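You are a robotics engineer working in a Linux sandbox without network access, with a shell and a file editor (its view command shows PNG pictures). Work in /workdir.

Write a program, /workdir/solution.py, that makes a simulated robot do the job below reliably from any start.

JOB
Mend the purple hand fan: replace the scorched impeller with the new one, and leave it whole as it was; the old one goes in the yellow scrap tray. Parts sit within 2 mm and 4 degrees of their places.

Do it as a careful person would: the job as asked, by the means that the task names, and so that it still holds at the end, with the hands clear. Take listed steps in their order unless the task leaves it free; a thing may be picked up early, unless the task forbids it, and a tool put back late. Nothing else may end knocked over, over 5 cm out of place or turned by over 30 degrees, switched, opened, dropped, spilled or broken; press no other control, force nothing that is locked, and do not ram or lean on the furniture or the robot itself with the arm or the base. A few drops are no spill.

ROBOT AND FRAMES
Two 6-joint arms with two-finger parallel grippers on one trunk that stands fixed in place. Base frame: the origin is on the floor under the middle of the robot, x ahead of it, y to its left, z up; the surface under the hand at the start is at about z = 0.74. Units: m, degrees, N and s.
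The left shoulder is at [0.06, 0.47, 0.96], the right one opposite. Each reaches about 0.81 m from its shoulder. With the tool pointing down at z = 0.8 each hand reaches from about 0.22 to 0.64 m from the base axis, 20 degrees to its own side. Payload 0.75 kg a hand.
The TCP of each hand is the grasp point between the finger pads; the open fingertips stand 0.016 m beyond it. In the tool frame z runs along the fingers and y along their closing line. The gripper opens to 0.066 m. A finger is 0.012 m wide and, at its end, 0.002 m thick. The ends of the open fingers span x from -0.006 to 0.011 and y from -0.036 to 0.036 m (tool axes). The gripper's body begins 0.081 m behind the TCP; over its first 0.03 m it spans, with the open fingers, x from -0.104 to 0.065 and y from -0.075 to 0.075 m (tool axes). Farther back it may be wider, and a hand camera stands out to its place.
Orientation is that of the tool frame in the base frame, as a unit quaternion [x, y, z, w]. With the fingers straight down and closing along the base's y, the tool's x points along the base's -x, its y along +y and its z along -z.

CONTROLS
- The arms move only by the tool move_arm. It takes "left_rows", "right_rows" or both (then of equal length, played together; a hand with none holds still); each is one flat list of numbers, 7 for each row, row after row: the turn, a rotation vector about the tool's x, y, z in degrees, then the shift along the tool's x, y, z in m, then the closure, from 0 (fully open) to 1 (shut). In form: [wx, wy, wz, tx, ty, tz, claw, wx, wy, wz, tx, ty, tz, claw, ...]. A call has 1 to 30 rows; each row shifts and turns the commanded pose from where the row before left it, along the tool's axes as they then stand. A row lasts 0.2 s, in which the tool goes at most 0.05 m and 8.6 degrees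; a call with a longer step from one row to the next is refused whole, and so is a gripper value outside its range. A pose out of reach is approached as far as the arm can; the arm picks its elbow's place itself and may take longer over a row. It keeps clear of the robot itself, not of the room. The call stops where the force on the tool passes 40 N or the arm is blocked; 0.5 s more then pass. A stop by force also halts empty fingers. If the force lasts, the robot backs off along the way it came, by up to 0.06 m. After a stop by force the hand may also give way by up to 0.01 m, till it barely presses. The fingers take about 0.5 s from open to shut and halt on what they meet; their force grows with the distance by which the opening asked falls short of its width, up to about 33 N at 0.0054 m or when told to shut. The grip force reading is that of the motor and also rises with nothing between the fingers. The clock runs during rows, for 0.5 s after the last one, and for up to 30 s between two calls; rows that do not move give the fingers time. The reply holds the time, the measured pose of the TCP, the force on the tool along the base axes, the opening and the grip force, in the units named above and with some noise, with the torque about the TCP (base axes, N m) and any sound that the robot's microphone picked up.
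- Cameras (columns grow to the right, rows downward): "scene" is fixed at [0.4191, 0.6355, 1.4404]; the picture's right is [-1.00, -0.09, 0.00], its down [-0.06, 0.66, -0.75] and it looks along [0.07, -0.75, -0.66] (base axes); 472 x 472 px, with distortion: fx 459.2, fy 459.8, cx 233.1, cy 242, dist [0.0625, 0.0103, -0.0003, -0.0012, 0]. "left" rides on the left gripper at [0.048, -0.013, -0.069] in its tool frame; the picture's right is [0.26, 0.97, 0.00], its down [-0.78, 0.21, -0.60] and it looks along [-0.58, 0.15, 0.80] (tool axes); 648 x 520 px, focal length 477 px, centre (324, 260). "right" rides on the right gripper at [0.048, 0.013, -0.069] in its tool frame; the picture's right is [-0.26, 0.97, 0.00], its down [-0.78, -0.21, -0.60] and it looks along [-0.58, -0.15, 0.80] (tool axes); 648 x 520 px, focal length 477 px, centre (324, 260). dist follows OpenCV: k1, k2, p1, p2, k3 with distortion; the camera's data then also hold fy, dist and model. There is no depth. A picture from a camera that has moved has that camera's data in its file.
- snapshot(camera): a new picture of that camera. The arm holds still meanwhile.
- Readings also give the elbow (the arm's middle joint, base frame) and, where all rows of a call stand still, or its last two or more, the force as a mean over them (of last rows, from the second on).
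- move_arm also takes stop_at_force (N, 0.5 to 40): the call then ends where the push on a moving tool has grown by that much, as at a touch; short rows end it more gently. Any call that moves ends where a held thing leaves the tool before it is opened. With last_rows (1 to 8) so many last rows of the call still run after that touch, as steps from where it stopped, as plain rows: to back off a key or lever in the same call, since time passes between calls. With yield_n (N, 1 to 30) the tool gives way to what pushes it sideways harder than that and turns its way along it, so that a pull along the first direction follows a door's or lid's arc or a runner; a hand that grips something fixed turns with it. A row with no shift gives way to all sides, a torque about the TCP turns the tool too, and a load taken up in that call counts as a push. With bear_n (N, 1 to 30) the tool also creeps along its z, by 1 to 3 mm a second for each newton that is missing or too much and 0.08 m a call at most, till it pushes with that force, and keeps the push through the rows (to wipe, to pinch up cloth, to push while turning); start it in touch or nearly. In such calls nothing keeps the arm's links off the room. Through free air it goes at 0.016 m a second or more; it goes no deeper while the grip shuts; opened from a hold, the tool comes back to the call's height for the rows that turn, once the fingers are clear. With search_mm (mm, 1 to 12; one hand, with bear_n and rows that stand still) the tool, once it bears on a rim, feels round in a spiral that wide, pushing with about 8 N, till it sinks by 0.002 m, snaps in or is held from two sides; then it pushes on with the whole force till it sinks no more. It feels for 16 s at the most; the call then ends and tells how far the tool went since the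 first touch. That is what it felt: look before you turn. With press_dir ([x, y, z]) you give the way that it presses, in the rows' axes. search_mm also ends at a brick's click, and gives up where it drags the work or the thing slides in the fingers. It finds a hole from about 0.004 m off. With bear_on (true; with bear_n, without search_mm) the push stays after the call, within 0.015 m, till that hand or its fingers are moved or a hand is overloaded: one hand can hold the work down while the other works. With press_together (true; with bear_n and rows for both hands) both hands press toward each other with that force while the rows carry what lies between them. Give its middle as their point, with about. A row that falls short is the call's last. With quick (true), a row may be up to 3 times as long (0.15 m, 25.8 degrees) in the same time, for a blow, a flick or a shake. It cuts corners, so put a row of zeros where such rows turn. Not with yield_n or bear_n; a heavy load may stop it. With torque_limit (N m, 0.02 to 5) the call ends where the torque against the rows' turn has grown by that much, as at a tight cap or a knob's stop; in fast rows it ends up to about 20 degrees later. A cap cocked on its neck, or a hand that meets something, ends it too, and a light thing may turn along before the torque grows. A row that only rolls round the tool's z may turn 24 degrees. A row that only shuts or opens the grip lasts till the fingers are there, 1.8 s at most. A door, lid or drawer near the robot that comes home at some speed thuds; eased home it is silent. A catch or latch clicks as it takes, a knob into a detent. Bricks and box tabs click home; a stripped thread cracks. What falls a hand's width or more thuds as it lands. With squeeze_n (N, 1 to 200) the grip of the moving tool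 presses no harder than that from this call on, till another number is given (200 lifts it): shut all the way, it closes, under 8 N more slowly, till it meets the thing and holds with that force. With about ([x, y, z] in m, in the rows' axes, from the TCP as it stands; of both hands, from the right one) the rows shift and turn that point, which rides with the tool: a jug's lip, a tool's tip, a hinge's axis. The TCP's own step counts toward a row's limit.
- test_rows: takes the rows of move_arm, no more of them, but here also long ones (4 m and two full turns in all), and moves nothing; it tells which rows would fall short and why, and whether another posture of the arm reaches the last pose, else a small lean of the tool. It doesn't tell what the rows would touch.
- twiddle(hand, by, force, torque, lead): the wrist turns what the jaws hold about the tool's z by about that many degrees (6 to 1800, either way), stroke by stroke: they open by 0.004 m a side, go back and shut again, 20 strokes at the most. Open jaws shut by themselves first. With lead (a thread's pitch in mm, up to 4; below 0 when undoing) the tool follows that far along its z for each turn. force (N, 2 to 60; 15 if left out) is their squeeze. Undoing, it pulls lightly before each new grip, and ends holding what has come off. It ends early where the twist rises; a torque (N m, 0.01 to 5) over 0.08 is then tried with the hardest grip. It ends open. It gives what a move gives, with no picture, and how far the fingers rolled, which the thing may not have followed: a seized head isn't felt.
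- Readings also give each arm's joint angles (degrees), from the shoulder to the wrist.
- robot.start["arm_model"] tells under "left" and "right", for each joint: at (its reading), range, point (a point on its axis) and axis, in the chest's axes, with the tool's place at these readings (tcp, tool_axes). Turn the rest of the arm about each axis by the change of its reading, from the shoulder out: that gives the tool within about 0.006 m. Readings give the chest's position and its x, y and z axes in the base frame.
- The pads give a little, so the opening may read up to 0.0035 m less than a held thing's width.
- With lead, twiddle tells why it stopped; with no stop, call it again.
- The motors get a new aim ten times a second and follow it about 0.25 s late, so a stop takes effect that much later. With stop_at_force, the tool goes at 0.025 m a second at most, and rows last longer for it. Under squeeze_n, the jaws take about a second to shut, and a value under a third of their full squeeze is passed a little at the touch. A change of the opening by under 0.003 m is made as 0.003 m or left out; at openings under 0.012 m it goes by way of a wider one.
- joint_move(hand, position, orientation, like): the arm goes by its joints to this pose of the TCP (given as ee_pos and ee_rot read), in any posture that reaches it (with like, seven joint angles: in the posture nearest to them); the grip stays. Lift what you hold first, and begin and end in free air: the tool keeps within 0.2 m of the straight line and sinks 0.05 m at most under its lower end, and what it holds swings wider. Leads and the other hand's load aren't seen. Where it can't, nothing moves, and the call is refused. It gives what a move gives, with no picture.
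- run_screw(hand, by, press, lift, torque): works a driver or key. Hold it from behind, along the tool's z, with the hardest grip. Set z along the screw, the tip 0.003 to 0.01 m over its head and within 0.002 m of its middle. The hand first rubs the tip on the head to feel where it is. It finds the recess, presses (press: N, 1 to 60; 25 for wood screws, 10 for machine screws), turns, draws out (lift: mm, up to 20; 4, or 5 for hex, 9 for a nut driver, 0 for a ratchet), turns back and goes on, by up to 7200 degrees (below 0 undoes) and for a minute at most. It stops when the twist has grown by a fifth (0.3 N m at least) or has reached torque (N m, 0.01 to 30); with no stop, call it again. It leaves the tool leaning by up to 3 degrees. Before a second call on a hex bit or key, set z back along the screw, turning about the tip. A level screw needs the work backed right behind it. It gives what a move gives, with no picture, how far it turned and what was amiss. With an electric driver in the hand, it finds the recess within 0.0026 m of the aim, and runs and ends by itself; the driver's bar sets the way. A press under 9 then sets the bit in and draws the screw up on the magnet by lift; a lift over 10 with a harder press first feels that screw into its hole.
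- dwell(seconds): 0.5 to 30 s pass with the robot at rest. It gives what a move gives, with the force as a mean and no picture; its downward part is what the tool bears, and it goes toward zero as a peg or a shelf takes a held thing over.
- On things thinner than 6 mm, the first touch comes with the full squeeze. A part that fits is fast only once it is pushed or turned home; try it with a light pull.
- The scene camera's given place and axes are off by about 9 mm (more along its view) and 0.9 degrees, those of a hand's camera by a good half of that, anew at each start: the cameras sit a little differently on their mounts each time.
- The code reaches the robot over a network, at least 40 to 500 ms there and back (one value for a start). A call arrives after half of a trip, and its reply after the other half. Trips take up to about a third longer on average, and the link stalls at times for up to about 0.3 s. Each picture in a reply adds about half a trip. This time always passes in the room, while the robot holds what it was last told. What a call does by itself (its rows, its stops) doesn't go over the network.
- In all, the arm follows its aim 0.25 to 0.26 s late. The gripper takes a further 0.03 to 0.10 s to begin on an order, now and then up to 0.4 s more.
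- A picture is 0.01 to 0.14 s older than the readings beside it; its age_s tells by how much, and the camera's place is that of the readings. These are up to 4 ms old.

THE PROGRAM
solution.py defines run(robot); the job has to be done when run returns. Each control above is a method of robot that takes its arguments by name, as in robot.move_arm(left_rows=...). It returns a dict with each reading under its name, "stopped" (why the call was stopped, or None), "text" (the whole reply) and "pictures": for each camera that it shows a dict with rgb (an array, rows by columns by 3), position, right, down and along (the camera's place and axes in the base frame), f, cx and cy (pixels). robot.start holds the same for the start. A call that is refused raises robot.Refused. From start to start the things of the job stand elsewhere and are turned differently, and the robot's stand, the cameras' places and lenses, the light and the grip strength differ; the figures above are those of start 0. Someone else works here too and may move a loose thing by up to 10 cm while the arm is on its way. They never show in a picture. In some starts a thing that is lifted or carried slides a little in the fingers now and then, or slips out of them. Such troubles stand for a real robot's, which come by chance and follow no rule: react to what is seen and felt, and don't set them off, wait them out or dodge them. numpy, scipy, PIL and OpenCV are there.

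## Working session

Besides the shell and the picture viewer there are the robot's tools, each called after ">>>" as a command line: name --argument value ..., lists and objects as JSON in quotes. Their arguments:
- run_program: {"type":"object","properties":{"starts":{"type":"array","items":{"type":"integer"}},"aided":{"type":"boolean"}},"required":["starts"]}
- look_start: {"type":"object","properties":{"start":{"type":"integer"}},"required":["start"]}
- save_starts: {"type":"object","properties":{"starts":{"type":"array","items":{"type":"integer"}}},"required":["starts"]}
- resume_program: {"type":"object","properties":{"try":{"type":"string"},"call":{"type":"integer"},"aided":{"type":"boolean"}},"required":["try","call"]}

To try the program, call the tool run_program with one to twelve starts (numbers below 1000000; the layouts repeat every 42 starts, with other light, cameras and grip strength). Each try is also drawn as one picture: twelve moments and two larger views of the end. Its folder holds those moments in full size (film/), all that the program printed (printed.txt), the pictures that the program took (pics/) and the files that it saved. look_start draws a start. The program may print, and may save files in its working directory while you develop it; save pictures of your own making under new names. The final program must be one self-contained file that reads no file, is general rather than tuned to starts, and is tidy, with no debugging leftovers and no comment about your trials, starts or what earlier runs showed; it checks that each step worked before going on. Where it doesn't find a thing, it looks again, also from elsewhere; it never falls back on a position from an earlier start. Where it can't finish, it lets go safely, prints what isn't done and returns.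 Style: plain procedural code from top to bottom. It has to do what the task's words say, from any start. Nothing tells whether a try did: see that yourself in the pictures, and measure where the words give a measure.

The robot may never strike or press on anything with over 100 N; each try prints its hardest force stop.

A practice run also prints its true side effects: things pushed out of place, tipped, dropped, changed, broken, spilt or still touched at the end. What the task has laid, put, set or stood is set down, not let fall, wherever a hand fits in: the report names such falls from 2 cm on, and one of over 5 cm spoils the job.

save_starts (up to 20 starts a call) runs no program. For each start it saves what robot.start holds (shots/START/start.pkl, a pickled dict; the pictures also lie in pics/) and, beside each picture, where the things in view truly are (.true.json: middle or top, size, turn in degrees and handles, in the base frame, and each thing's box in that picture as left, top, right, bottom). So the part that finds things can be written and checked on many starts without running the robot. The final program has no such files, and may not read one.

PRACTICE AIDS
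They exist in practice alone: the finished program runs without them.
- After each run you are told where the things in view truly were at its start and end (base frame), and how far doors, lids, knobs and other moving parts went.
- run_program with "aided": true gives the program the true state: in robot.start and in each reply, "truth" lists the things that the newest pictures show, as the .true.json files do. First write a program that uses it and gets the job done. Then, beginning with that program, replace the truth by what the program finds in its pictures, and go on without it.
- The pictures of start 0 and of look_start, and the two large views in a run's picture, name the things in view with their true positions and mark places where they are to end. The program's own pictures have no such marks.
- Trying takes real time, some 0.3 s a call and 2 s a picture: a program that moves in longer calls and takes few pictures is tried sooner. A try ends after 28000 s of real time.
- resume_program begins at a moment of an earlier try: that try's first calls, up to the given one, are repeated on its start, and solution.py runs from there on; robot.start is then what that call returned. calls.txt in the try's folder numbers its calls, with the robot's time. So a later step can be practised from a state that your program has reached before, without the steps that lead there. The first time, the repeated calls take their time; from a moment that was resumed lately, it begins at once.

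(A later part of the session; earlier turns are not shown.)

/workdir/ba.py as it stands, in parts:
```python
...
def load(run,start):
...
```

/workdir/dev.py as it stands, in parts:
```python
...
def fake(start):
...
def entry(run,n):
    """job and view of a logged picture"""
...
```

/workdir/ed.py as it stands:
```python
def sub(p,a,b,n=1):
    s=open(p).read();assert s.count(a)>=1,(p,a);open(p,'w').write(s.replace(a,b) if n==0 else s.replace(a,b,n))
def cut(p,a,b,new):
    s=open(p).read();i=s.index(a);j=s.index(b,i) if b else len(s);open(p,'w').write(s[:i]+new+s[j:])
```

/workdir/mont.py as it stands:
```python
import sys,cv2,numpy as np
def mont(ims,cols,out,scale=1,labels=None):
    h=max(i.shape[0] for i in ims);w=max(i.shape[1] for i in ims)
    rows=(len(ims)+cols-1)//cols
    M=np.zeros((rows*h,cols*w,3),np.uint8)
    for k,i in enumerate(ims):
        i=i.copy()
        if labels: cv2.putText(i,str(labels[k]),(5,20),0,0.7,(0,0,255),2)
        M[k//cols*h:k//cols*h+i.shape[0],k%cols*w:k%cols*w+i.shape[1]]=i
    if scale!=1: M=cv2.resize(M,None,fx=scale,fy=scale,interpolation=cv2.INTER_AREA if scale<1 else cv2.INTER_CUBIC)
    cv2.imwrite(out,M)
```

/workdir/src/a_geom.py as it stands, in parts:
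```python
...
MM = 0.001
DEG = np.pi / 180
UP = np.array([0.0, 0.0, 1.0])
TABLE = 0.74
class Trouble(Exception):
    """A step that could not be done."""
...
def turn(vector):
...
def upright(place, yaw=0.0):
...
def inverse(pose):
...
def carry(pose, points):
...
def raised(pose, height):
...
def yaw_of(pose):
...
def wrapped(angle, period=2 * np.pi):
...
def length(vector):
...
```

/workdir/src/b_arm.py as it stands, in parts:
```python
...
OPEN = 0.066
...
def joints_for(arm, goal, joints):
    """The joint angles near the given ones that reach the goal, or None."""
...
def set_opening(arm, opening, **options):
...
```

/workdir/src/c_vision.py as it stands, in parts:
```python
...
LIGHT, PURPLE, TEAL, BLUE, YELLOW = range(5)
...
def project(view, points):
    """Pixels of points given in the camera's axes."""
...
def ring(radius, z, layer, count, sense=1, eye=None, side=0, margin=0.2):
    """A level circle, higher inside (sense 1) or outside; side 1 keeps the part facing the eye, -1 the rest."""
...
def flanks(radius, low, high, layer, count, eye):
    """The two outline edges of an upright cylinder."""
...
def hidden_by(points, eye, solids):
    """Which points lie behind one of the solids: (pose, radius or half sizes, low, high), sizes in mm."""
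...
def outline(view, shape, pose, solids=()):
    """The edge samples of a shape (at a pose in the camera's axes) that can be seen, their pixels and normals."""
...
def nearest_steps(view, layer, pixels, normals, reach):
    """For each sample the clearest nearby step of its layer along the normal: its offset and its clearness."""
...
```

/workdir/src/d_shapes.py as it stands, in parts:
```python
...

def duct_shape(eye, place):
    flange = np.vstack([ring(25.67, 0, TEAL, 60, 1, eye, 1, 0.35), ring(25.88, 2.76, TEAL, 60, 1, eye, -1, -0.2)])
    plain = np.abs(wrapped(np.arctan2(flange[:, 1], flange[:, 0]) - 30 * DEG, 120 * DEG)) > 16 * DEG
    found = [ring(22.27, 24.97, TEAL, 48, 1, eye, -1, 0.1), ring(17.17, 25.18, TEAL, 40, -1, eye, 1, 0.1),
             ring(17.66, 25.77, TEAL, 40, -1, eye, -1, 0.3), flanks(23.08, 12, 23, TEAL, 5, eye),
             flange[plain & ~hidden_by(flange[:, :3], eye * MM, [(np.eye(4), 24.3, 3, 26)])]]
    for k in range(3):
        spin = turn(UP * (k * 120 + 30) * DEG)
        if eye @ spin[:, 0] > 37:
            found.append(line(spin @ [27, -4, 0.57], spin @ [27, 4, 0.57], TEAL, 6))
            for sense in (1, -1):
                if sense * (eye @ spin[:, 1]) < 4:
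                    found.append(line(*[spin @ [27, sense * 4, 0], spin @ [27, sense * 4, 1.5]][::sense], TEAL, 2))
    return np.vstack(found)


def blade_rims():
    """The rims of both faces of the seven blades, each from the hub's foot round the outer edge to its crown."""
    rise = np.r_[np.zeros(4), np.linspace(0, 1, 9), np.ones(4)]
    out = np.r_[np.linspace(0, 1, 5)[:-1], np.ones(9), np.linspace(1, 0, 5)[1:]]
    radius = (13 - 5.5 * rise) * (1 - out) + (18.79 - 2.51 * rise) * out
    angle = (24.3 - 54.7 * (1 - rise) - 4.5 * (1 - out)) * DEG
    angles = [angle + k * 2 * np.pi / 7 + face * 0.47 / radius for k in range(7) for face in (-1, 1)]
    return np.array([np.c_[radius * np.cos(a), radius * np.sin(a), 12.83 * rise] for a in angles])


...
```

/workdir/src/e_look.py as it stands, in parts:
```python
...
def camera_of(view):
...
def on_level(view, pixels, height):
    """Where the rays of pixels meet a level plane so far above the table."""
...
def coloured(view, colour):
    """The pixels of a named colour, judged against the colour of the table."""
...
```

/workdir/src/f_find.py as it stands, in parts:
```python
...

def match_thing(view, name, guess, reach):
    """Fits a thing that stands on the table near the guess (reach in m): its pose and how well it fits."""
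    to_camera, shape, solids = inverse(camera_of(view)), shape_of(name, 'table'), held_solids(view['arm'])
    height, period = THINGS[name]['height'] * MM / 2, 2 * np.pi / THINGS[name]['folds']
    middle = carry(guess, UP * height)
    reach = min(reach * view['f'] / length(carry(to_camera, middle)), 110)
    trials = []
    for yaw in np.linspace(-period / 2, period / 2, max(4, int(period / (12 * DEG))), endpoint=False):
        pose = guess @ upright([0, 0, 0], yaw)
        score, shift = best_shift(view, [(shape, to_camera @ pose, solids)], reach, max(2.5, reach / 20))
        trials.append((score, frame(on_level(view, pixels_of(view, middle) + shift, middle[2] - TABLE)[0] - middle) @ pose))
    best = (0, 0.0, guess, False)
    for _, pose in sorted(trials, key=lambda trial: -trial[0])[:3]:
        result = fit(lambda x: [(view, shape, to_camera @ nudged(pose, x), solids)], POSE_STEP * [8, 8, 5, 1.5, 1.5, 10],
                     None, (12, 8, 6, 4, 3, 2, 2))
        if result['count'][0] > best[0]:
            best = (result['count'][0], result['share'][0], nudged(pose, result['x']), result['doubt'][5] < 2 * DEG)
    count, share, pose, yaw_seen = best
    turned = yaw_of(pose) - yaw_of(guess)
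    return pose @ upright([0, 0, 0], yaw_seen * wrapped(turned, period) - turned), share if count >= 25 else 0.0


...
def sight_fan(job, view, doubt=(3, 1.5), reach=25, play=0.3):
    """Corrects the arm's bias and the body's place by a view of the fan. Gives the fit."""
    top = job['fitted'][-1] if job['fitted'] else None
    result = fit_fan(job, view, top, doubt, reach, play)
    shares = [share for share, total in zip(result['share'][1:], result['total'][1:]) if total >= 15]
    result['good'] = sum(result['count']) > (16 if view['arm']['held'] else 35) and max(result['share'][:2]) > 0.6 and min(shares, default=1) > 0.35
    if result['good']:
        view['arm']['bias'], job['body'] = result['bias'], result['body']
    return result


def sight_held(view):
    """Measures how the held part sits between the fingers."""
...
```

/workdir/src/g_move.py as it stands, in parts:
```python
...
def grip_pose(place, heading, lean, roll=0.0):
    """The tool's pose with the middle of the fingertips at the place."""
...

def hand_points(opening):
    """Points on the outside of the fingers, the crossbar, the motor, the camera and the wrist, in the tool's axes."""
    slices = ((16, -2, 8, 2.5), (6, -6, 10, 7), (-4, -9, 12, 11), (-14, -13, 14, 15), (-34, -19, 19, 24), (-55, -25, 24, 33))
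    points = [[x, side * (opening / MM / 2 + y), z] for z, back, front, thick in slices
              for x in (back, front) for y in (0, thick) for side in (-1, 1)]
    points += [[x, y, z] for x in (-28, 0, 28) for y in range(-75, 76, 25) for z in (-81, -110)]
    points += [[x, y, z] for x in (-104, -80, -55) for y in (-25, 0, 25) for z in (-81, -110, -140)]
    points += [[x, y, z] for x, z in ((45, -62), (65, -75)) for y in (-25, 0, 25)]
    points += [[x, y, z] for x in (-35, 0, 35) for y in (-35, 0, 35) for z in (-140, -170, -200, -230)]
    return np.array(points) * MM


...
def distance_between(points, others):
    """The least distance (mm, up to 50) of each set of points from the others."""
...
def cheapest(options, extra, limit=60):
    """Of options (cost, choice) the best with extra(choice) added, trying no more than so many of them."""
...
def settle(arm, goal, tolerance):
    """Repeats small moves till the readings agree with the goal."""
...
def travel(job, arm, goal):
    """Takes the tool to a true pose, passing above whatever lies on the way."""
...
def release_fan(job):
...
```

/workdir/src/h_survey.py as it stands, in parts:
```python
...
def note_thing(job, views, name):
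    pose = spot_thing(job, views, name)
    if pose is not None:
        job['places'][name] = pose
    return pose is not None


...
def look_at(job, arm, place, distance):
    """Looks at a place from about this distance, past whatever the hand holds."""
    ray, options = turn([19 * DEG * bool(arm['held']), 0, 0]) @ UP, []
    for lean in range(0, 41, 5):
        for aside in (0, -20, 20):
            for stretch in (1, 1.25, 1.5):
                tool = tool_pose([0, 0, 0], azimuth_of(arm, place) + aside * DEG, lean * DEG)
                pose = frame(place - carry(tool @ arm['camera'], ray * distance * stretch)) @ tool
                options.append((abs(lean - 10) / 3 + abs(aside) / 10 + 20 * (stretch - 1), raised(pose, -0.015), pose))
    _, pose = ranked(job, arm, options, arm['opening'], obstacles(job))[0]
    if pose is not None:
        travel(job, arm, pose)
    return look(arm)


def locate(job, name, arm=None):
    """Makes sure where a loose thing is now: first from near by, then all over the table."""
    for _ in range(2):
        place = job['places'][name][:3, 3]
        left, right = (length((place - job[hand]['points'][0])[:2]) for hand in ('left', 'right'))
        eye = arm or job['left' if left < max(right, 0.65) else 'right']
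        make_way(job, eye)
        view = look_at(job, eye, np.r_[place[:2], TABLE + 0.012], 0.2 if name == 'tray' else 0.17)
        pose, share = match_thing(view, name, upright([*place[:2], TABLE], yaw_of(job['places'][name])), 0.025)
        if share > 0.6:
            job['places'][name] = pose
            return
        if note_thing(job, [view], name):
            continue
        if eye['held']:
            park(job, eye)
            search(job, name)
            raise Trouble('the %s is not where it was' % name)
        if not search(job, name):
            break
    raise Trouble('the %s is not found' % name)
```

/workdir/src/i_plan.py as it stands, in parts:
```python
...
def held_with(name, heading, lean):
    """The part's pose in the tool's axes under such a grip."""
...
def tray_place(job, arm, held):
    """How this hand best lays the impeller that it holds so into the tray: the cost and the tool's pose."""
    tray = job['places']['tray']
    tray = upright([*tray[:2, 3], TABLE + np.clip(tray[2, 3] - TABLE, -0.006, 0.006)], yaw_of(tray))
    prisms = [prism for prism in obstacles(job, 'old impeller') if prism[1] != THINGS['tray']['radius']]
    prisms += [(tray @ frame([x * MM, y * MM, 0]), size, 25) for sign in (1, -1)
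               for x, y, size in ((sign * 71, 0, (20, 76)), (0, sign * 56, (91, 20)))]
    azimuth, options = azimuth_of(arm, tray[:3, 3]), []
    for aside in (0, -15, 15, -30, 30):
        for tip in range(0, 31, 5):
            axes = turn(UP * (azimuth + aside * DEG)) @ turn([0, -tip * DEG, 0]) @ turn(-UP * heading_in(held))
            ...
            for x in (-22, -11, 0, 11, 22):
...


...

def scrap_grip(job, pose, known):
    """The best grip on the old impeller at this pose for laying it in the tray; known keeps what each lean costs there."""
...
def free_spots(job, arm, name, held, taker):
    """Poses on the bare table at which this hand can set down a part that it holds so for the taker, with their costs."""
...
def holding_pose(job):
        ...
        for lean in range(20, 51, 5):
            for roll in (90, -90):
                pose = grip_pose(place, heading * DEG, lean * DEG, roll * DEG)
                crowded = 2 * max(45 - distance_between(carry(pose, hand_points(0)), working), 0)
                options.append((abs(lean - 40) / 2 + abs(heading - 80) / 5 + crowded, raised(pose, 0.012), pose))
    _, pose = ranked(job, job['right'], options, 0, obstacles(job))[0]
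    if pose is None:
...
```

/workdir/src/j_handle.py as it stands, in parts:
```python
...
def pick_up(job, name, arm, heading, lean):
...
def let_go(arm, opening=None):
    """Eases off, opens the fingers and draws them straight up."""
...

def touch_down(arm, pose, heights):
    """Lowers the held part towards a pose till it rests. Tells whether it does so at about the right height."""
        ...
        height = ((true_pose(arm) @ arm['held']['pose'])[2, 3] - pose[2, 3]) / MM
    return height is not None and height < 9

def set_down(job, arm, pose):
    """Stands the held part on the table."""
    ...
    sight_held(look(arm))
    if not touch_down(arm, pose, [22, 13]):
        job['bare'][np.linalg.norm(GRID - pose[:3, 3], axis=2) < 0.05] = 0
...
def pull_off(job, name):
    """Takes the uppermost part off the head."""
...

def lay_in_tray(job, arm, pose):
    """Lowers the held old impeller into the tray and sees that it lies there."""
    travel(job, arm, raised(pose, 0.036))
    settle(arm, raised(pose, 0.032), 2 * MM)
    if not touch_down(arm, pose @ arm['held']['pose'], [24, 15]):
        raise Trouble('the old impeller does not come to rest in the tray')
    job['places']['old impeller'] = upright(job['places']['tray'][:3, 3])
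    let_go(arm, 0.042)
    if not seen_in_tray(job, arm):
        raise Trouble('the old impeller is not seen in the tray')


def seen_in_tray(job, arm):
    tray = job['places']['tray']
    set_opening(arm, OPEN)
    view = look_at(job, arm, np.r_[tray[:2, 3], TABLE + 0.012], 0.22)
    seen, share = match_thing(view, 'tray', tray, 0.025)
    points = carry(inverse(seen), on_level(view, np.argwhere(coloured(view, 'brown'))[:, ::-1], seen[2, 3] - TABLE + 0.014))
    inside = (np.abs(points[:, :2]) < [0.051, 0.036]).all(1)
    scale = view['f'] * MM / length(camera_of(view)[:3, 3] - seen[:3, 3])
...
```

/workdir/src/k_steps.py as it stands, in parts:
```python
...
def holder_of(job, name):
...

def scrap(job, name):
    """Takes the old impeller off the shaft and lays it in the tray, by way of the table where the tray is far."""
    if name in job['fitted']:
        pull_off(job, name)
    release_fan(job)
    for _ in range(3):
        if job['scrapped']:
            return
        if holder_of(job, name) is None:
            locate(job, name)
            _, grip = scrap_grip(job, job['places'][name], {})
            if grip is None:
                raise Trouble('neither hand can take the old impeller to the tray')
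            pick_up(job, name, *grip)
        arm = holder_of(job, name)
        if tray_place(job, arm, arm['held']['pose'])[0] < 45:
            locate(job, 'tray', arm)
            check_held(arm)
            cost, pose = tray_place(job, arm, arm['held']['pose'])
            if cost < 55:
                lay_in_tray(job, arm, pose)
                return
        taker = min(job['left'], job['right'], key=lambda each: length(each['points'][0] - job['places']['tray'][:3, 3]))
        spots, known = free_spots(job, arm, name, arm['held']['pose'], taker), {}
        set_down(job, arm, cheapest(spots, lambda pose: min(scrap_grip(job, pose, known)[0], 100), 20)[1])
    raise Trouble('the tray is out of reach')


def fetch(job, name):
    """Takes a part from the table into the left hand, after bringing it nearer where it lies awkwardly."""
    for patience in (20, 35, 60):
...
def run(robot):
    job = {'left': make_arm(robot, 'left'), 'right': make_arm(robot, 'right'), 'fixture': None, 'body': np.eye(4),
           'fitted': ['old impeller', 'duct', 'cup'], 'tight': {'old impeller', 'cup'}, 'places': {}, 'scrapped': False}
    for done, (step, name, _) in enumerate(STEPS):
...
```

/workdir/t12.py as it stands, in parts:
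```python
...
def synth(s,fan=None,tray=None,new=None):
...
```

```bash
cd /workdir; sed -n 36,40p runs/017_start3/notes.txt | cut -c1-420; cat > t17.py <<'E'
from dev import *
for s in (3,8,9,10,11,24,1,4,6,7,12,25):
    M=pickle.load(open(f'/workdir/runs/017_start{s}/moves.pkl','rb'));A=fake(s)
    m=[m for m in M if m['hand']=='right' and m['call']>20][1]
    a=m['aims'][-1];q=joints_for(A['right'],a,m['joints'])
    print(s,m['joints']/DEG,q is not None and q/DEG,a[:3,2],a[:3,0])
E
python3 t17.py
```

```text
  * pull_off  cup
    * hold_fan 
      > r c21 t31 tip [340.9  11.3 150.9] F [ 0.  -0.6  0.1]  w0.0 {'squeeze_n': 20}  
      > r c22 t35 tip [404.3  70.   76. ] F [-4.6 -5.3  2.9]  w0.0   ['right hand out of reach, approached as far as the arm can: row 18 (row 18: joint 6 at its end (1 is at the shoulder); short by 0.006 m and 5.0 degrees)']
      !! Trouble the right arm was stopped: out of reach
3 [  51.44   42.63   85.52   77.76   19.5  -174.61] [  50.32   44.34   84.22   81.8    21.71 -184.59] [ 0.16  0.77 -0.62] [ 0.96 -0.25 -0.07]
8 [  52.58   30.47  103.47   81.08   19.06 -175.17] [  47.97   37.72   96.55   81.3    31.31 -201.89] [-0.01  0.76 -0.65] [1.   0.02 0.01]
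9 [  41.53   33.7    98.5    77.36   20.33 -174.86] [  38.15   39.75   93.36   83.75   29.46 -201.58] [ 0.17  0.75 -0.63] [ 0.98 -0.2   0.02]
10 [  41.96   34.82   95.98   71.74   21.21 -174.85] [  38.82   40.42   91.21   79.05   29.58 -201.46] [ 0.15  0.75 -0.65] [ 0.99 -0.14  0.08]
11 [  50.44   45.37   79.54   63.9    24.74 -174.92] [  49.95   45.66   79.79   66.32   24.9  -178.15] [ 0.12  0.74 -0.66] [ 0.99 -0.13  0.03]
24 [  53.71   30.11  104.16   82.96   16.33 -174.18] [  48.86   37.44   97.85   85.94   28.8  -205.07] [ 0.03  0.76 -0.65] [ 1.   -0.01  0.03]
1 [44.38 42.6  86.05 76.2  19.96 -2.65] [44.01 43.19 86.22 76.26 20.14 -2.98] [ 0.25  0.71 -0.66] [-0.94  0.34  0.01]
4 [40.89 48.84 73.68 59.87 24.16 12.66] [40.56 49.   74.39 60.49 23.71 11.68] [ 0.27  0.69 -0.67] [-0.93  0.36 -0.  ]
6 [48.08 48.76 73.23 58.55 20.88 16.77] [47.71 49.16 73.6  59.7  20.55 15.55] [ 0.24  0.72 -0.66] [-0.95  0.32 -0.  ]
7 [47.91 49.73 71.83 57.24 22.37 15.26] [47.55 49.93 72.52 57.73 21.82 14.61] [ 0.23  0.71 -0.67] [-0.96  0.28 -0.03]
12 [ 47.86  38.55  94.32  83.16  18.29 -10.86] [ 47.49  38.83  94.84  82.76  18.01 -10.62] [ 0.22  0.69 -0.68] [-0.95  0.3  -0.01]
25 [41.39 37.   95.6  83.48 19.3  -7.01] [41.52 37.49 96.16 84.41 19.29 -8.03] [ 0.28  0.68 -0.67] [-0.9   0.43  0.06]
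```

```bash
cd /workdir; F() { grep -vE '^ *> |lower (left|right)' runs/$1/notes.txt | cut -c1-175; }; F 017_start12 | grep -n '' | sed -n '/put_on  duct/,/put_on  cup/p'; echo; F 017_start12 | sed -n '/take_off  duct/,/pick_up  old/p' | grep -E 'duct|tray|search|Trouble'
```

```text
141:* put_on  duct
142:  * fetch  duct
143:    * locate  duct
144:      # s41 c214
145:      = match_thing s41 duct [332.5 189.2  -0.1] y11.1 t0.5 0.81
146:    * pick_up  duct left -0.785 0.262
147:      * grasp  duct left -0.785 0.262
148:        # s42 c217
149:        = match_thing s42 duct [332.3 190.4  -0.6] y11.1 t0.6 0.89
150:        # s43 c219
151:        = match_thing s43 duct [332.4 190.2  -0.5] y11.1 t0.9 0.88
152:        = lower None
153:      # s44 c227 duct(333 184 23 y-1 t1)
154:      = sight_held True in hand [ 4.1 -0.1 24.3]; world [334.3 187.1  22.7] y10.7 t1.3
155:  * insert  duct
156:    # s45 c230 duct(405 95 70 y-11 t0)
157:    = sight_held True in hand [ 4.2 -0.  24.4]; world [406.5  97.   70.1] y0.9 t0.2
158:    = sight_fan True bias [-0.2 -0.7 -0.4  0.1 -1.6 -0.3] body [ 0.1 -0.3 -0.3] off [-0.2  0.1 -0.1 -0.  -0.1  0.1] [100  77 100] [15, 24, 11]
159:    # s46 c232 duct(406 94 63 y-13 t1)
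160:    = sight_held True in hand [ 4.2 -0.  24.4]; world [407.1  96.4  64. ] y-0.3 t0.2
161:    = sight_fan True bias [-0.2 -0.8 -0.4 -0.  -1.7 -0.2] body [ 0.1 -0.2 -0.2] off [-0.1 -0.  -0.  -0.  -0.   0.3] [100  81  60] [16, 30, 3]
162:    = lower -0.2
163:  * let_go left
164:  # s47 c242 duct(406 95 39 y-13 t0) new(406 95 44 y155 t0) fan(406 38 6 y0 t0)
165:  = sight_fan True bias [-0.1 -1.3  0.3  0.1 -1.7 -0.2] body [ 0.1  0.  -0.1] off [ 0.4 -0.3 -0.   0.3  0.1  0. ] [100  92  78] [12, 22, 60]
166:  = sits_well True
167:* put_on  cup

* take_off  duct
  * pull_off  duct
    * grasp  duct left -0.785 0.262
    # s16 c79 duct(406 94 68 y0 t0) old(406 95 44 y0 t0)
    # s17 c82 duct(329 188 33 y-1 t0)
    # s18 c93 duct(330 187 0 y-1 t0)
    = match_thing s18 duct [331.9 189.    0.2] y-1.0 t0.7 0.84
  * locate  tray left
    = match_thing s22 tray [303.6 -78.9   1. ] y88.1 t0.0 0.00
    = match_thing s22 tray [303.8 -73.2   1.1] y88.1 t0.0 0.00
    * search  tray
      = match_thing s25 tray [297.7 -83.7  -2.1] y86.6 t0.3 0.89
      = match_thing s26 tray [300.8 -90.   -2.7] y87.0 t1.6 0.68
    !! Trouble the tray is not where it was
```

```bash
cd /workdir; ./vw.py 017_start12 41 43 22 47 -c 2 -s 1.2
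```

```text
(no output)
```

View /workdir/v/o.png

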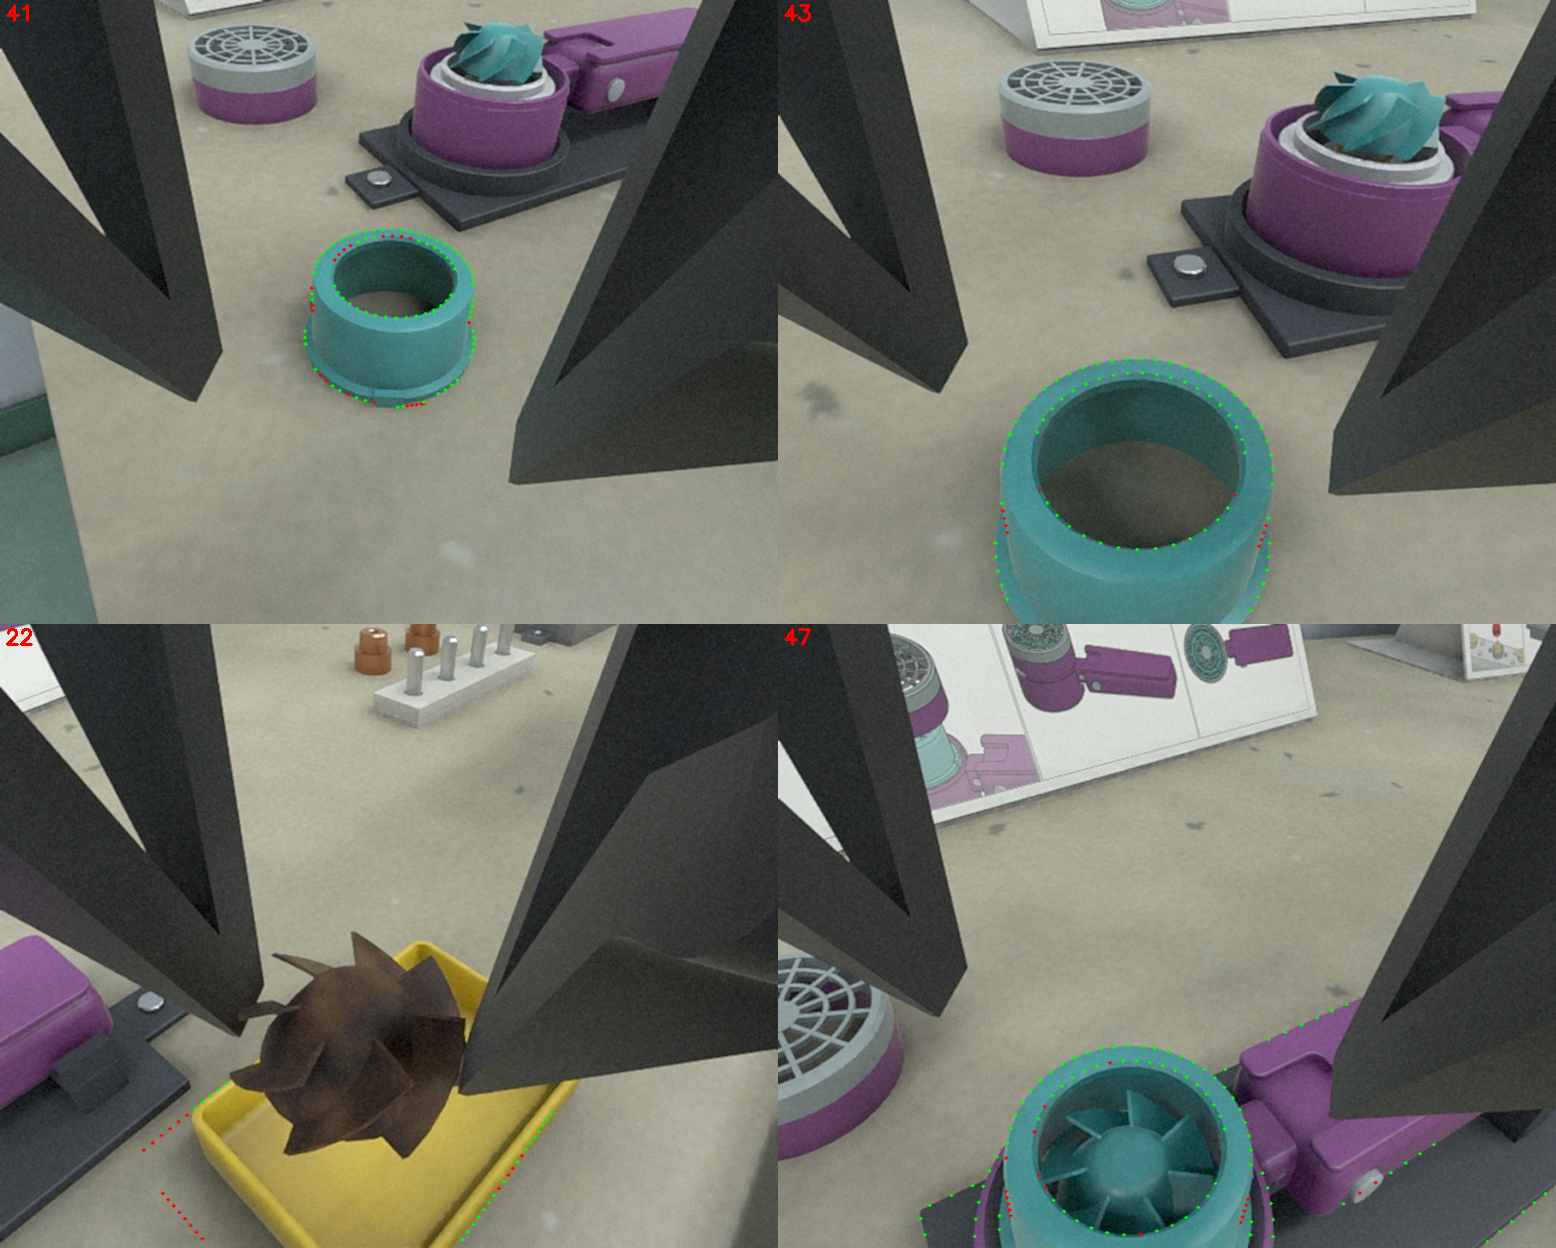

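```bash
cd /workdir; F() { grep -vE '^ *> |lower|# s[0-9]* c[0-9]*$' runs/$1/notes.txt | cut -c1-140; }; F 017_start6 | sed -n '/scrap  old/,/put_on  new/p' | grep -E 'old\(|tray|search|Trouble|match|pick_up|set_down' | head -60; echo; F 017_start7 | sed -n '/scrap  old/,/put_on  new/p' | grep -E 'old\(|tray|search|Trouble|match|pick_up|set_down'; grep -B3 'head is not seen' runs/017_start25/notes.txt | cut -c1-180
```

```text
    # s21 c107 old(455 145 60 y0 t0)
  * set_down  left 
    # s22 c115 old(360 17 30 y-12 t2)
    # s23 c124 old(361 16 0 y-11 t0)
    = match_thing s23 old impeller [361.1  10.3   0.8] y-11.8 t0.9 0.95
    = match_thing s24 old impeller [361.6   9.5   1.4] y-11.9 t1.1 0.89
  * pick_up  old impeller right 1.22 0.175
      = match_thing s25 old impeller [360.8  12.4   1. ] y-11.7 t0.2 0.89
      = match_thing s26 old impeller [360.5  12.    0.9] y-11.7 t0.2 0.88
    # s27 c142 old(362 14 15 y-11 t0)
  * set_down  right 
    # s28 c144 old(362 16 34 y-11 t0)
    # s29 c155 old(362 15 0 y-11 t0)
    = match_thing s29 old impeller [361.2  11.    0.8] y-11.1 t0.0 0.90
    # s30 c158 old(295 5 0 y-6 t0)
    = match_thing s30 old impeller [406.6  -2.4   1.1] y-11.1 t0.1 0.00
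    * search  old impeller
      = match_thing s31 tray [591.5  -7.1  -1.9] y90.0 t0.9 0.95
      = match_thing s32 tray [582.2  -4.3   3.4] y90.9 t1.9 0.95
      = match_thing s31 duct [416.8 256.8  -2.3] y11.9 t1.0 0.86
      = match_thing s31 new impeller [408.2 248.2  -0.5] y-4.3 t0.2 0.00
      = match_thing s32 new impeller [364.1  87.7  -0. ] y3.7 t0.6 0.97
      = match_thing s32 old impeller [304.2  -1.    0.7] y-4.6 t0.3 0.99
    = match_thing s33 old impeller [295.2  -2.4   2.6] y-6.1 t1.5 0.90
  * pick_up  old impeller right 1.21 0.262
      = match_thing s34 old impeller [294.5   0.3   0.9] y-5.7 t0.3 0.88
      = match_thing s35 old impeller [294.3   1.    1.1] y-5.6 t0.0 0.85
    # s36 c179 old(296 4 19 y-5 t1)
  * locate  tray right
    # s37 c182 old(535 -42 104 y-27 t10)
    = match_thing s37 tray [574.2  -9.   -3.9] y89.5 t1.4 0.96
  * set_down  right 
    # s39 c186 old(360 15 32 y-11 t0)
    # s40 c197 old(363 15 0 y-11 t0)
    = match_thing s40 old impeller [362.5  11.1   0.7] y-10.9 t0.3 0.88
  !! Trouble the tray is out of reach
    = match_thing s41 old impeller [363.9   8.5   2. ] y-11.2 t1.0 0.89
  * pick_up  old impeller right 1.2 0.175
      = match_thing s42 old impeller [362.7  10.7   0.9] y-11.0 t0.2 0.92
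      = match_thing s43 old impeller [362.8  10.8   1.1] y-10.9 t0.1 0.90
      = match_thing s44 old impeller [362.6  11.    0.8] y-11.0 t0.1 0.88
    # s45 c220 old(363 13 16 y-11 t1)
  * set_down  right 
    # s46 c222 old(360 18 33 y-11 t1)
    # s47 c233 old(362 16 0 y-11 t0)
    = match_thing s47 old impeller [362.   12.2   0.6] y-11.0 t0.1 0.95
    = match_thing s48 old impeller [362.6   9.5   1.9] y-11.3 t0.9 0.94
  * pick_up  old impeller right 1.2 0.175
      = match_thing s49 old impeller [361.8  12.1   0.9] y-11.1 t0.3 0.92
      = match_thing s50 old impeller [361.8  12.2   1. ] y-11.0 t0.1 0.87
    # s51 c255 old(362 15 17 y-11 t1)
  * locate  tray right
    # s52 c258 old(532 -41 109 y-26 t10)
    = match_thing s52 tray [572.2  -9.5  -2.9] y89.8 t0.6 0.94
  * lay_in_tray  right 
    # s54 c274 old(579 -9 4 y-27 t0) tray(572 -4 0 y0 t0)
    = match_thing s54 tray [574.5  -7.9  -3.7] y90.4 t1.1 0.94
    = seen_in_tray True

    # s23 c107 old(455 145 59 y0 t0) fan(454 88 6 y0 t0)
  * set_down  left 
    # s24 c115 old(554 203 31 y18 t1)
    # s25 c126 old(555 202 0 y18 t0)
    = match_thing s25 old impeller [556.3 203.6   0.7] y17.1 t0.3 0.91
    = match_thing s26 old impeller [555.9 202.5   1.1] y17.1 t0.5 0.92
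  * pick_up  old impeller left -0.793 0.0873
      = match_thing s27 old impeller [555.8 202.2   1.3] y16.9 t0.4 0.97
      = match_thing s28 old impeller [555.6 202.7   1.3] y16.9 t0.4 0.93
    # s29 c139 old(553 204 15 y18 t1)
  * locate  tray left
    # s30 c142 old(536 32 90 y3 t20)
    = match_thing s30 tray [574.1  -3.7  -3. ] y-91.0 t0.6 0.95
  # s31 c143 old(536 32 90 y2 t20)
  * lay_in_tray  left 
    # s32 c161 old(580 -8 4 y4 t0) tray(567 -2 0 y0 t0)
    = match_thing s32 tray [570.6  -2.9  -2.1] y-91.7 t1.3 0.95
    = seen_in_tray True
    # s52 c271 cup(456 47 76 y0 t0)
    = sight_held True in hand [ 8.6  0.1 31.8]; world [453.7  41.5  76. ] y-0.2 t0.2
    = sight_fan False bias [-0.7 -2.1 -3.3  3.3 -0.5 -5.3] body [-0.7 -0.1  0.4] off [0. 0. 0. 0. 0. 0.] [100  78   0] [8, 7, 0]
    !! Trouble the head is not seen under the cup
--
    # s60 c307 cup(454 44 72 y1 t0)
    = sight_held True in hand [ 6.8  0.1 27. ]; world [451.8  38.1  71.6] y0.2 t0.3
    = sight_fan False bias [-0.7 -2.  -3.3  3.5 -0.6 -5.5] body [-0.7 -0.   0.4] off [0. 0. 0. 0. 0. 0.] [100  71   0] [11, 5, 0]
    !! Trouble the head is not seen under the cup
```

```bash
cd /workdir; python3 - <<'E'
from ed import *
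cut('src/d_shapes.py','def duct_shape','def blade_rims','''def duct_shape(eye, place):
    flange = np.vstack([ring(25.67, 0, TEAL, 50, 1, eye, 1, 0.35), ring(25.88, 2.76, TEAL, 50, 1, eye, -1, -0.2)])
    return np.vstack([ring(22.27, 24.97, TEAL, 48, 1, eye, -1, 0.1), ring(17.17, 25.18, TEAL, 40, -1, eye, 1, 0.1),
                      ring(17.66, 25.77, TEAL, 40, -1, eye, -1, 0.3), flanks(23.08, 12, 23, TEAL, 5, eye),
                      flange[~hidden_by(flange[:, :3], eye * MM, [(np.eye(4), 24.3, 3, 26)])]])


''')
sub('src/f_find.py','def match_thing','''def lug_turn(view, pose):
    """How far the duct is turned from this pose, told by a lug on the near side of its flange; None if no lug shows."""
    pose = inverse(camera_of(view)) @ pose
    table, pixels, normals = outline(view, lambda eye: ring(25.67, 0, TEAL, 240, 1, eye, 1, 0.1), pose)
    if len(table) < 60:
        return None
    offset, clear = nearest_steps(view, table[:, 6].astype(int), pixels, normals, 6)
    standout = ((project(view, carry(pose, table[:, :3] * 27 / 25.67 + UP * 0.57 * MM)) - pixels) * normals).sum(1)
    angle, trials = np.arctan2(table[:, 1], table[:, 0]), []
    for yaw in np.arange(-60, 60) * DEG:
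        lug = np.clip(6.2 - np.abs(wrapped(angle - yaw - 30 * DEG, 120 * DEG)) / (1.5 * DEG), 0, 1)
        terms = np.c_[lug * standout, np.ones(len(lug)), np.cos(angle), np.sin(angle), np.cos(2 * angle), np.sin(2 * angle)]
        shares = np.linalg.lstsq(terms * clear[:, None], offset * clear, rcond=None)[0]
        trials.append((length((terms @ shares - offset) * clear), shares[0], yaw))
    miss, size, yaw = min(trial for trial in trials if trial[1] > 0)
    return yaw, size, miss / np.median([trial[0] for trial in trials])


def match_thing''')
E
cat > t18.py <<'E'
from dev import *
import re,os
for d in sorted(glob.glob('/workdir/runs/01[567]_*')):
    if not os.path.exists(d+'/log.pkl'): continue
    N=re.findall(r'match_thing s(\d+) duct \[ *(\S+) +(\S+) ',open(d+'/notes.txt').read())
    L=pickle.load(open(d+'/log.pkl','rb'));last=None
    for n,x,y in N:
        n=int(n)
        if n==last or L[n-1]['arm']['held']: continue
        last=n;job,v,T=entry(d.split('/')[-1],n)
        if 'air duct' not in T: continue
        g=upright([float(x)*MM,float(y)*MM,TABLE],0)
        pose,share=match_thing(v,'duct',g,.02);r=lug_turn(v,pose)
        if r: print(d[-11:],n,'dist %d'%(length(camera_of(v)[:3,3]-pose[:3,3])/MM),'share %.2f'%share,'err %.1f size %.2f ratio %.2f'%(wrapped(yaw_of(pose)+r[0]-(T['air duct']['yaw']+90)*DEG,120*DEG)/DEG,r[1],r[2]))
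E
python3 t18.py
```

```text
/015_start2 38 dist 177 share 0.82 err 0.0 size 1.13 ratio 0.44
/016_start0 38 dist 178 share 0.85 err 0.0 size 1.16 ratio 0.41
/016_start0 40 dist 133 share 0.91 err -23.0 size 0.41 ratio 0.82
/016_start1 29 dist 449 share 0.84 err -2.0 size 1.32 ratio 0.33
/016_start1 32 dist 448 share 0.80 err -2.0 size 1.23 ratio 0.40
/016_start1 33 dist 471 share 0.83 err -5.0 size 0.22 ratio 0.89
/016_start1 35 dist 443 share 0.80 err -2.0 size 0.99 ratio 0.45
/016_start1 36 dist 480 share 0.82 err -3.0 size 0.75 ratio 0.56
/016_start1 38 dist 445 share 0.82 err -1.0 size 1.21 ratio 0.44
/016_start1 39 dist 479 share 0.81 err -3.0 size 0.71 ratio 0.55
/016_start1 41 dist 446 share 0.80 err -0.0 size 1.26 ratio 0.41
/016_start1 42 dist 478 share 0.82 err -4.0 size 0.58 ratio 0.69
/016_start1 44 dist 447 share 0.81 err -3.0 size 1.30 ratio 0.43
/016_start1 45 dist 477 share 0.81 err -5.0 size 0.76 ratio 0.51
/016_start1 47 dist 450 share 0.83 err -1.0 size 1.32 ratio 0.33
/016_start1 48 dist 479 share 0.82 err -1.0 size 0.56 ratio 0.62
/016_start1 50 dist 447 share 0.80 err -2.0 size 1.19 ratio 0.37
/016_start1 51 dist 478 share 0.85 err -3.0 size 0.76 ratio 0.56
/016_start1 53 dist 448 share 0.80 err -5.0 size 1.04 ratio 0.47
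/016_start1 54 dist 478 share 0.80 err -3.0 size 0.70 ratio 0.62
/016_start1 56 dist 447 share 0.81 err -2.0 size 1.09 ratio 0.39
/016_start1 57 dist 476 share 0.82 err -4.0 size 0.69 ratio 0.51
/016_start1 59 dist 447 share 0.81 err 0.0 size 1.00 ratio 0.48
/016_start1 60 dist 477 share 0.85 err -3.0 size 0.84 ratio 0.58
/016_start3 41 dist 177 share 0.80 err 2.0 size 1.16 ratio 0.36
/016_start5 32 dist 180 share 0.86 err 0.0 size 1.15 ratio 0.23
/017_start1 48 dist 179 share 0.80 err 0.0 size 1.15 ratio 0.39
017_start12 41 dist 178 share 0.86 err 0.0 size 1.23 ratio 0.52
017_start25 40 dist 182 share 0.80 err 0.0 size 1.05 ratio 0.51
/017_start4 44 dist 180 share 0.83 err 1.0 size 1.09 ratio 0.40
/017_start6 31 dist 404 share 0.83 err 1.0 size 0.63 ratio 0.48
/017_start6 63 dist 172 share 0.85 err -1.0 size 1.07 ratio 0.43
/017_start7 19 dist 139 share 0.89 err -17.0 size 0.59 ratio 0.77
/017_start7 40 dist 178 share 0.75 err -1.0 size 1.23 ratio 0.27
/017_start7 41 dist 141 share 0.88 err -20.0 size 0.51 ratio 0.82
/017_start7 42 dist 129 share 0.88 err -19.0 size 0.40 ratio 0.97
```

```bash
cd /workdir; python3 - <<'E'
from ed import *
sub('src/f_find.py','''told by a lug on the near side of its flange; None if no lug shows."""''','''told by a lug on the near side of its flange; 0 if no lug shows."""''')
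sub('src/f_find.py','''    if len(table) < 60:
        return None
''','''    if len(table) < 60 or length(pose[:3, 3]) > 0.3:
        return 0.0
''')
sub('src/f_find.py','''    miss, size, yaw = min(trial for trial in trials if trial[1] > 0)
    return yaw, size, miss / np.median([trial[0] for trial in trials])
''','''    miss, size, yaw = min(trials)
    return yaw if 0.75 < size < 1.7 and miss < 0.68 * np.median([trial[0] for trial in trials]) else 0.0
''')
sub('src/f_find.py','''    return pose @ upright([0, 0, 0], yaw_seen * wrapped(turned, period) - turned), share if count >= 25 else 0.0
''','''    pose = pose @ upright([0, 0, 0], yaw_seen * wrapped(turned, period) - turned)
    if name == 'duct':
        pose = pose @ upright([0, 0, 0], lug_turn(view, pose))
    return pose, share if count >= 25 else 0.0
''')
sub('src/f_find.py',"""    result['good'] = sum(result['count']) > (16 if view['arm']['held'] else 35) and max(result['share'][:2]) > 0.6 and min(shares, default=1) > 0.35
""","""    enough = sum(result['count']) > (6 if view['arm']['held'] else 35)
    result['good'] = enough and max(result['share'][:2]) > 0.6 and min(shares, default=1) > 0.35
""")
sub('src/i_plan.py','''            for roll in (90, -90):
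                pose = grip_pose(place, heading * DEG, lean * DEG, roll * DEG)
                crowded = 2 * max(45 - distance_between(carry(pose, hand_points(0)), working), 0)
                options.append((abs(lean - 40) / 2 + abs(heading - 80) / 5 + crowded, raised(pose, 0.012), pose))
''','''            pose = grip_pose(place, heading * DEG, lean * DEG, 90 * DEG)
            crowded = 2 * max(45 - distance_between(carry(pose, hand_points(0)), working), 0)
            options.append((abs(lean - 40) / 2 + abs(heading - 80) / 5 + crowded, raised(pose, 0.012), pose))
''')
sub('src/i_plan.py',"size, 25) for sign in (1, -1)","size, 19) for sign in (1, -1)")
sub('src/h_survey.py','''    ray, options = turn([19 * DEG * bool(arm['held']), 0, 0]) @ UP, []
''','''    ray, liked, options = UP, 10, []
    if arm['held']:
        ray, liked, distance = turn([-15 * DEG, 0, 0]) @ UP, 0, 0.28
''')
sub('src/h_survey.py',"abs(lean - 10) / 3 + abs(aside) / 10 + 20","abs(lean - liked) / 3 + abs(aside) / 10 + 20")
sub('src/h_survey.py',"0.2 if name == 'tray' else 0.17)","0.23 if name == 'tray' else 0.17)")
sub('src/h_survey.py','''    """Makes sure where a loose thing is now: first from near by, then all over the table."""''','''    """Makes sure where a loose thing is now: first from near by, then all over the table. Gives the near view."""''')
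sub('src/h_survey.py','''            job['places'][name] = pose
            return
''','''            job['places'][name] = pose
            return view
''')
sub('src/h_survey.py','''    for _ in range(2):
        place = job['places'][name][:3, 3]
        left, right = (length((place - job[hand]['points'][0])[:2]) for hand in ('left', 'right'))
        eye = arm or job['left' if left < max(right, 0.65) else 'right']
''','''    for _ in range(3):
        place = job['places'][name][:3, 3]
        eye = arm or (job['left'] if span(job['left'], place) < 0.65 else nearer_arm(job, place))
''')
sub('src/g_move.py','def hand_points','''def span(arm, place):
    return length((place - arm['points'][0])[:2])


def nearer_arm(job, place):
    return min(job['left'], job['right'], key=lambda arm: span(arm, place))


def hand_points''')
cut('src/j_handle.py','def lay_in_tray',None,'''def lay_in_tray(job, arm, pose):
    """Lowers the held old impeller into the tray."""
    travel(job, arm, raised(pose, 0.036))
    settle(arm, raised(pose, 0.032), 2 * MM)
    if not touch_down(arm, pose @ arm['held']['pose'], [24, 15], 13):
        raise Trouble('the old impeller does not come to rest in the tray')
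    job['places']['old impeller'] = upright([*carry(pose, arm['held']['pose'][:3, 3])[:2], TABLE])
    let_go(arm, 0.042)
    set_opening(arm, OPEN)


def seen_in_tray(job, arm):
    """Looks whether the old impeller lies in the tray."""
    view, tray = locate(job, 'tray', arm), job['places']['tray']
    points = carry(inverse(tray), on_level(view, np.argwhere(coloured(view, 'brown'))[:, ::-1], tray[2, 3] - TABLE + 0.014))
    inside = (np.abs(points[:, :2]) < [0.051, 0.036]).all(1)
    scale = view['f'] * MM / length(camera_of(view)[:3, 3] - tray[:3, 3])
    return inside.sum() / scale ** 2 > 150
''')
sub('src/j_handle.py',"def touch_down(arm, pose, heights):","def touch_down(arm, pose, heights, tolerance):")
sub('src/j_handle.py',"return height is not None and height < 9","return height is not None and height < tolerance")
sub('src/j_handle.py',"touch_down(arm, pose, [22, 13])","touch_down(arm, pose, [22, 13], 9)")
cut('src/k_steps.py','def scrap','def fetch','''def scrap(job, name):
    """Takes the old impeller off the shaft and lays it in the tray, by way of the table where the tray is far."""
    if name in job['fitted']:
        pull_off(job, name)
    release_fan(job)
    arm = holder_of(job, name)
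    for _ in range(4):
        if holder_of(job, name) is None:
            if seen_in_tray(job, arm):
                job['places'].pop(name, None)
                return
            locate(job, name)
            _, grip = scrap_grip(job, job['places'][name], {})
            if grip is None:
                raise Trouble('neither hand can take the old impeller to the tray')
            pick_up(job, name, *grip)
        arm, tray, pose = holder_of(job, name), job['places']['tray'][:3, 3], None
        if span(arm, tray) < 0.72 or arm is nearer_arm(job, tray):
            sight_held(locate(job, 'tray', arm))
            _, pose = tray_place(job, arm, arm['held']['pose'])
        if pose is not None:
            lay_in_tray(job, arm, pose)
        else:
            spots, known = free_spots(job, arm, name, arm['held']['pose'], nearer_arm(job, tray)), {}
            set_down(job, arm, cheapest(spots, lambda spot: min(scrap_grip(job, spot, known)[0], 100), 20)[1])
            arm = None
    raise Trouble('the old impeller is not seen in the tray')


''')
sub('src/k_steps.py',", 'places': {}, 'scrapped': False}",", 'places': {}}")
E
cat > t19.py <<'E'
from t12 import *
for hand,az in(('left',-43),('left',-35),('left',-55),('right',42),('right',30)):
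  for lean in (5,15,25):
    out=[]
    for d in range(660,790,10):
        job=synth(2,fan=(200,-700),new=(100,-700));arm=job[hand]
        job['places']['tray']=upright([*(arm['points'][0][:2]+d*MM*np.array([np.cos(az*DEG),np.sin(az*DEG)])),TABLE],90*DEG)
        out.append('%d:%.0f'%(d,tray_place(job,arm,held_with('old impeller',0,lean*DEG))[0]))
    print(hand,az,lean,*out)
E
python3 t19.py
```

```text
left -43 5 660:15 670:16 680:17 690:20 700:21 710:26 720:34 730:inf 740:inf 750:inf 760:inf 770:inf 780:inf
left -43 15 660:12 670:13 680:15 690:17 700:19 710:21 720:23 730:29 740:35 750:inf 760:inf 770:inf 780:inf
left -43 25 660:9 670:11 680:14 690:16 700:19 710:22 720:28 730:32 740:inf 750:inf 760:inf 770:inf 780:inf
left -35 5 660:13 670:14 680:16 690:18 700:20 710:26 720:38 730:inf 740:inf 750:inf 760:inf 770:inf 780:inf
left -35 15 660:10 670:12 680:14 690:17 700:19 710:21 720:24 730:29 740:36 750:inf 760:inf 770:inf 780:inf
left -35 25 660:7 670:10 680:12 690:15 700:18 710:21 720:27 730:31 740:inf 750:inf 760:inf 770:inf 780:inf
left -55 5 660:15 670:17 680:19 690:21 700:23 710:27 720:34 730:inf 740:inf 750:inf 760:inf 770:inf 780:inf
left -55 15 660:13 670:15 680:16 690:17 700:19 710:21 720:24 730:28 740:34 750:inf 760:inf 770:inf 780:inf
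left -55 25 660:13 670:14 680:14 690:17 700:20 710:23 720:26 730:31 740:38 750:inf 760:inf 770:inf 780:inf
right 42 5 660:14 670:16 680:17 690:19 700:21 710:26 720:33 730:inf 740:inf 750:inf 760:inf 770:inf 780:inf
right 42 15 660:12 670:12 680:15 690:17 700:19 710:21 720:24 730:29 740:35 750:inf 760:inf 770:inf 780:inf
right 42 25 660:9 670:11 680:13 690:16 700:19 710:22 720:28 730:32 740:inf 750:inf 760:inf 770:inf 780:inf
right 30 5 660:12 670:14 680:16 690:18 700:20 710:26 720:36 730:inf 740:inf 750:inf 760:inf 770:inf 780:inf
right 30 15 660:9 670:12 680:14 690:17 700:19 710:22 720:24 730:30 740:39 750:inf 760:inf 770:inf 780:inf
right 30 25 660:6 670:8 680:11 690:14 700:17 710:20 720:25 730:30 740:inf 750:inf 760:inf 770:inf 780:inf
```

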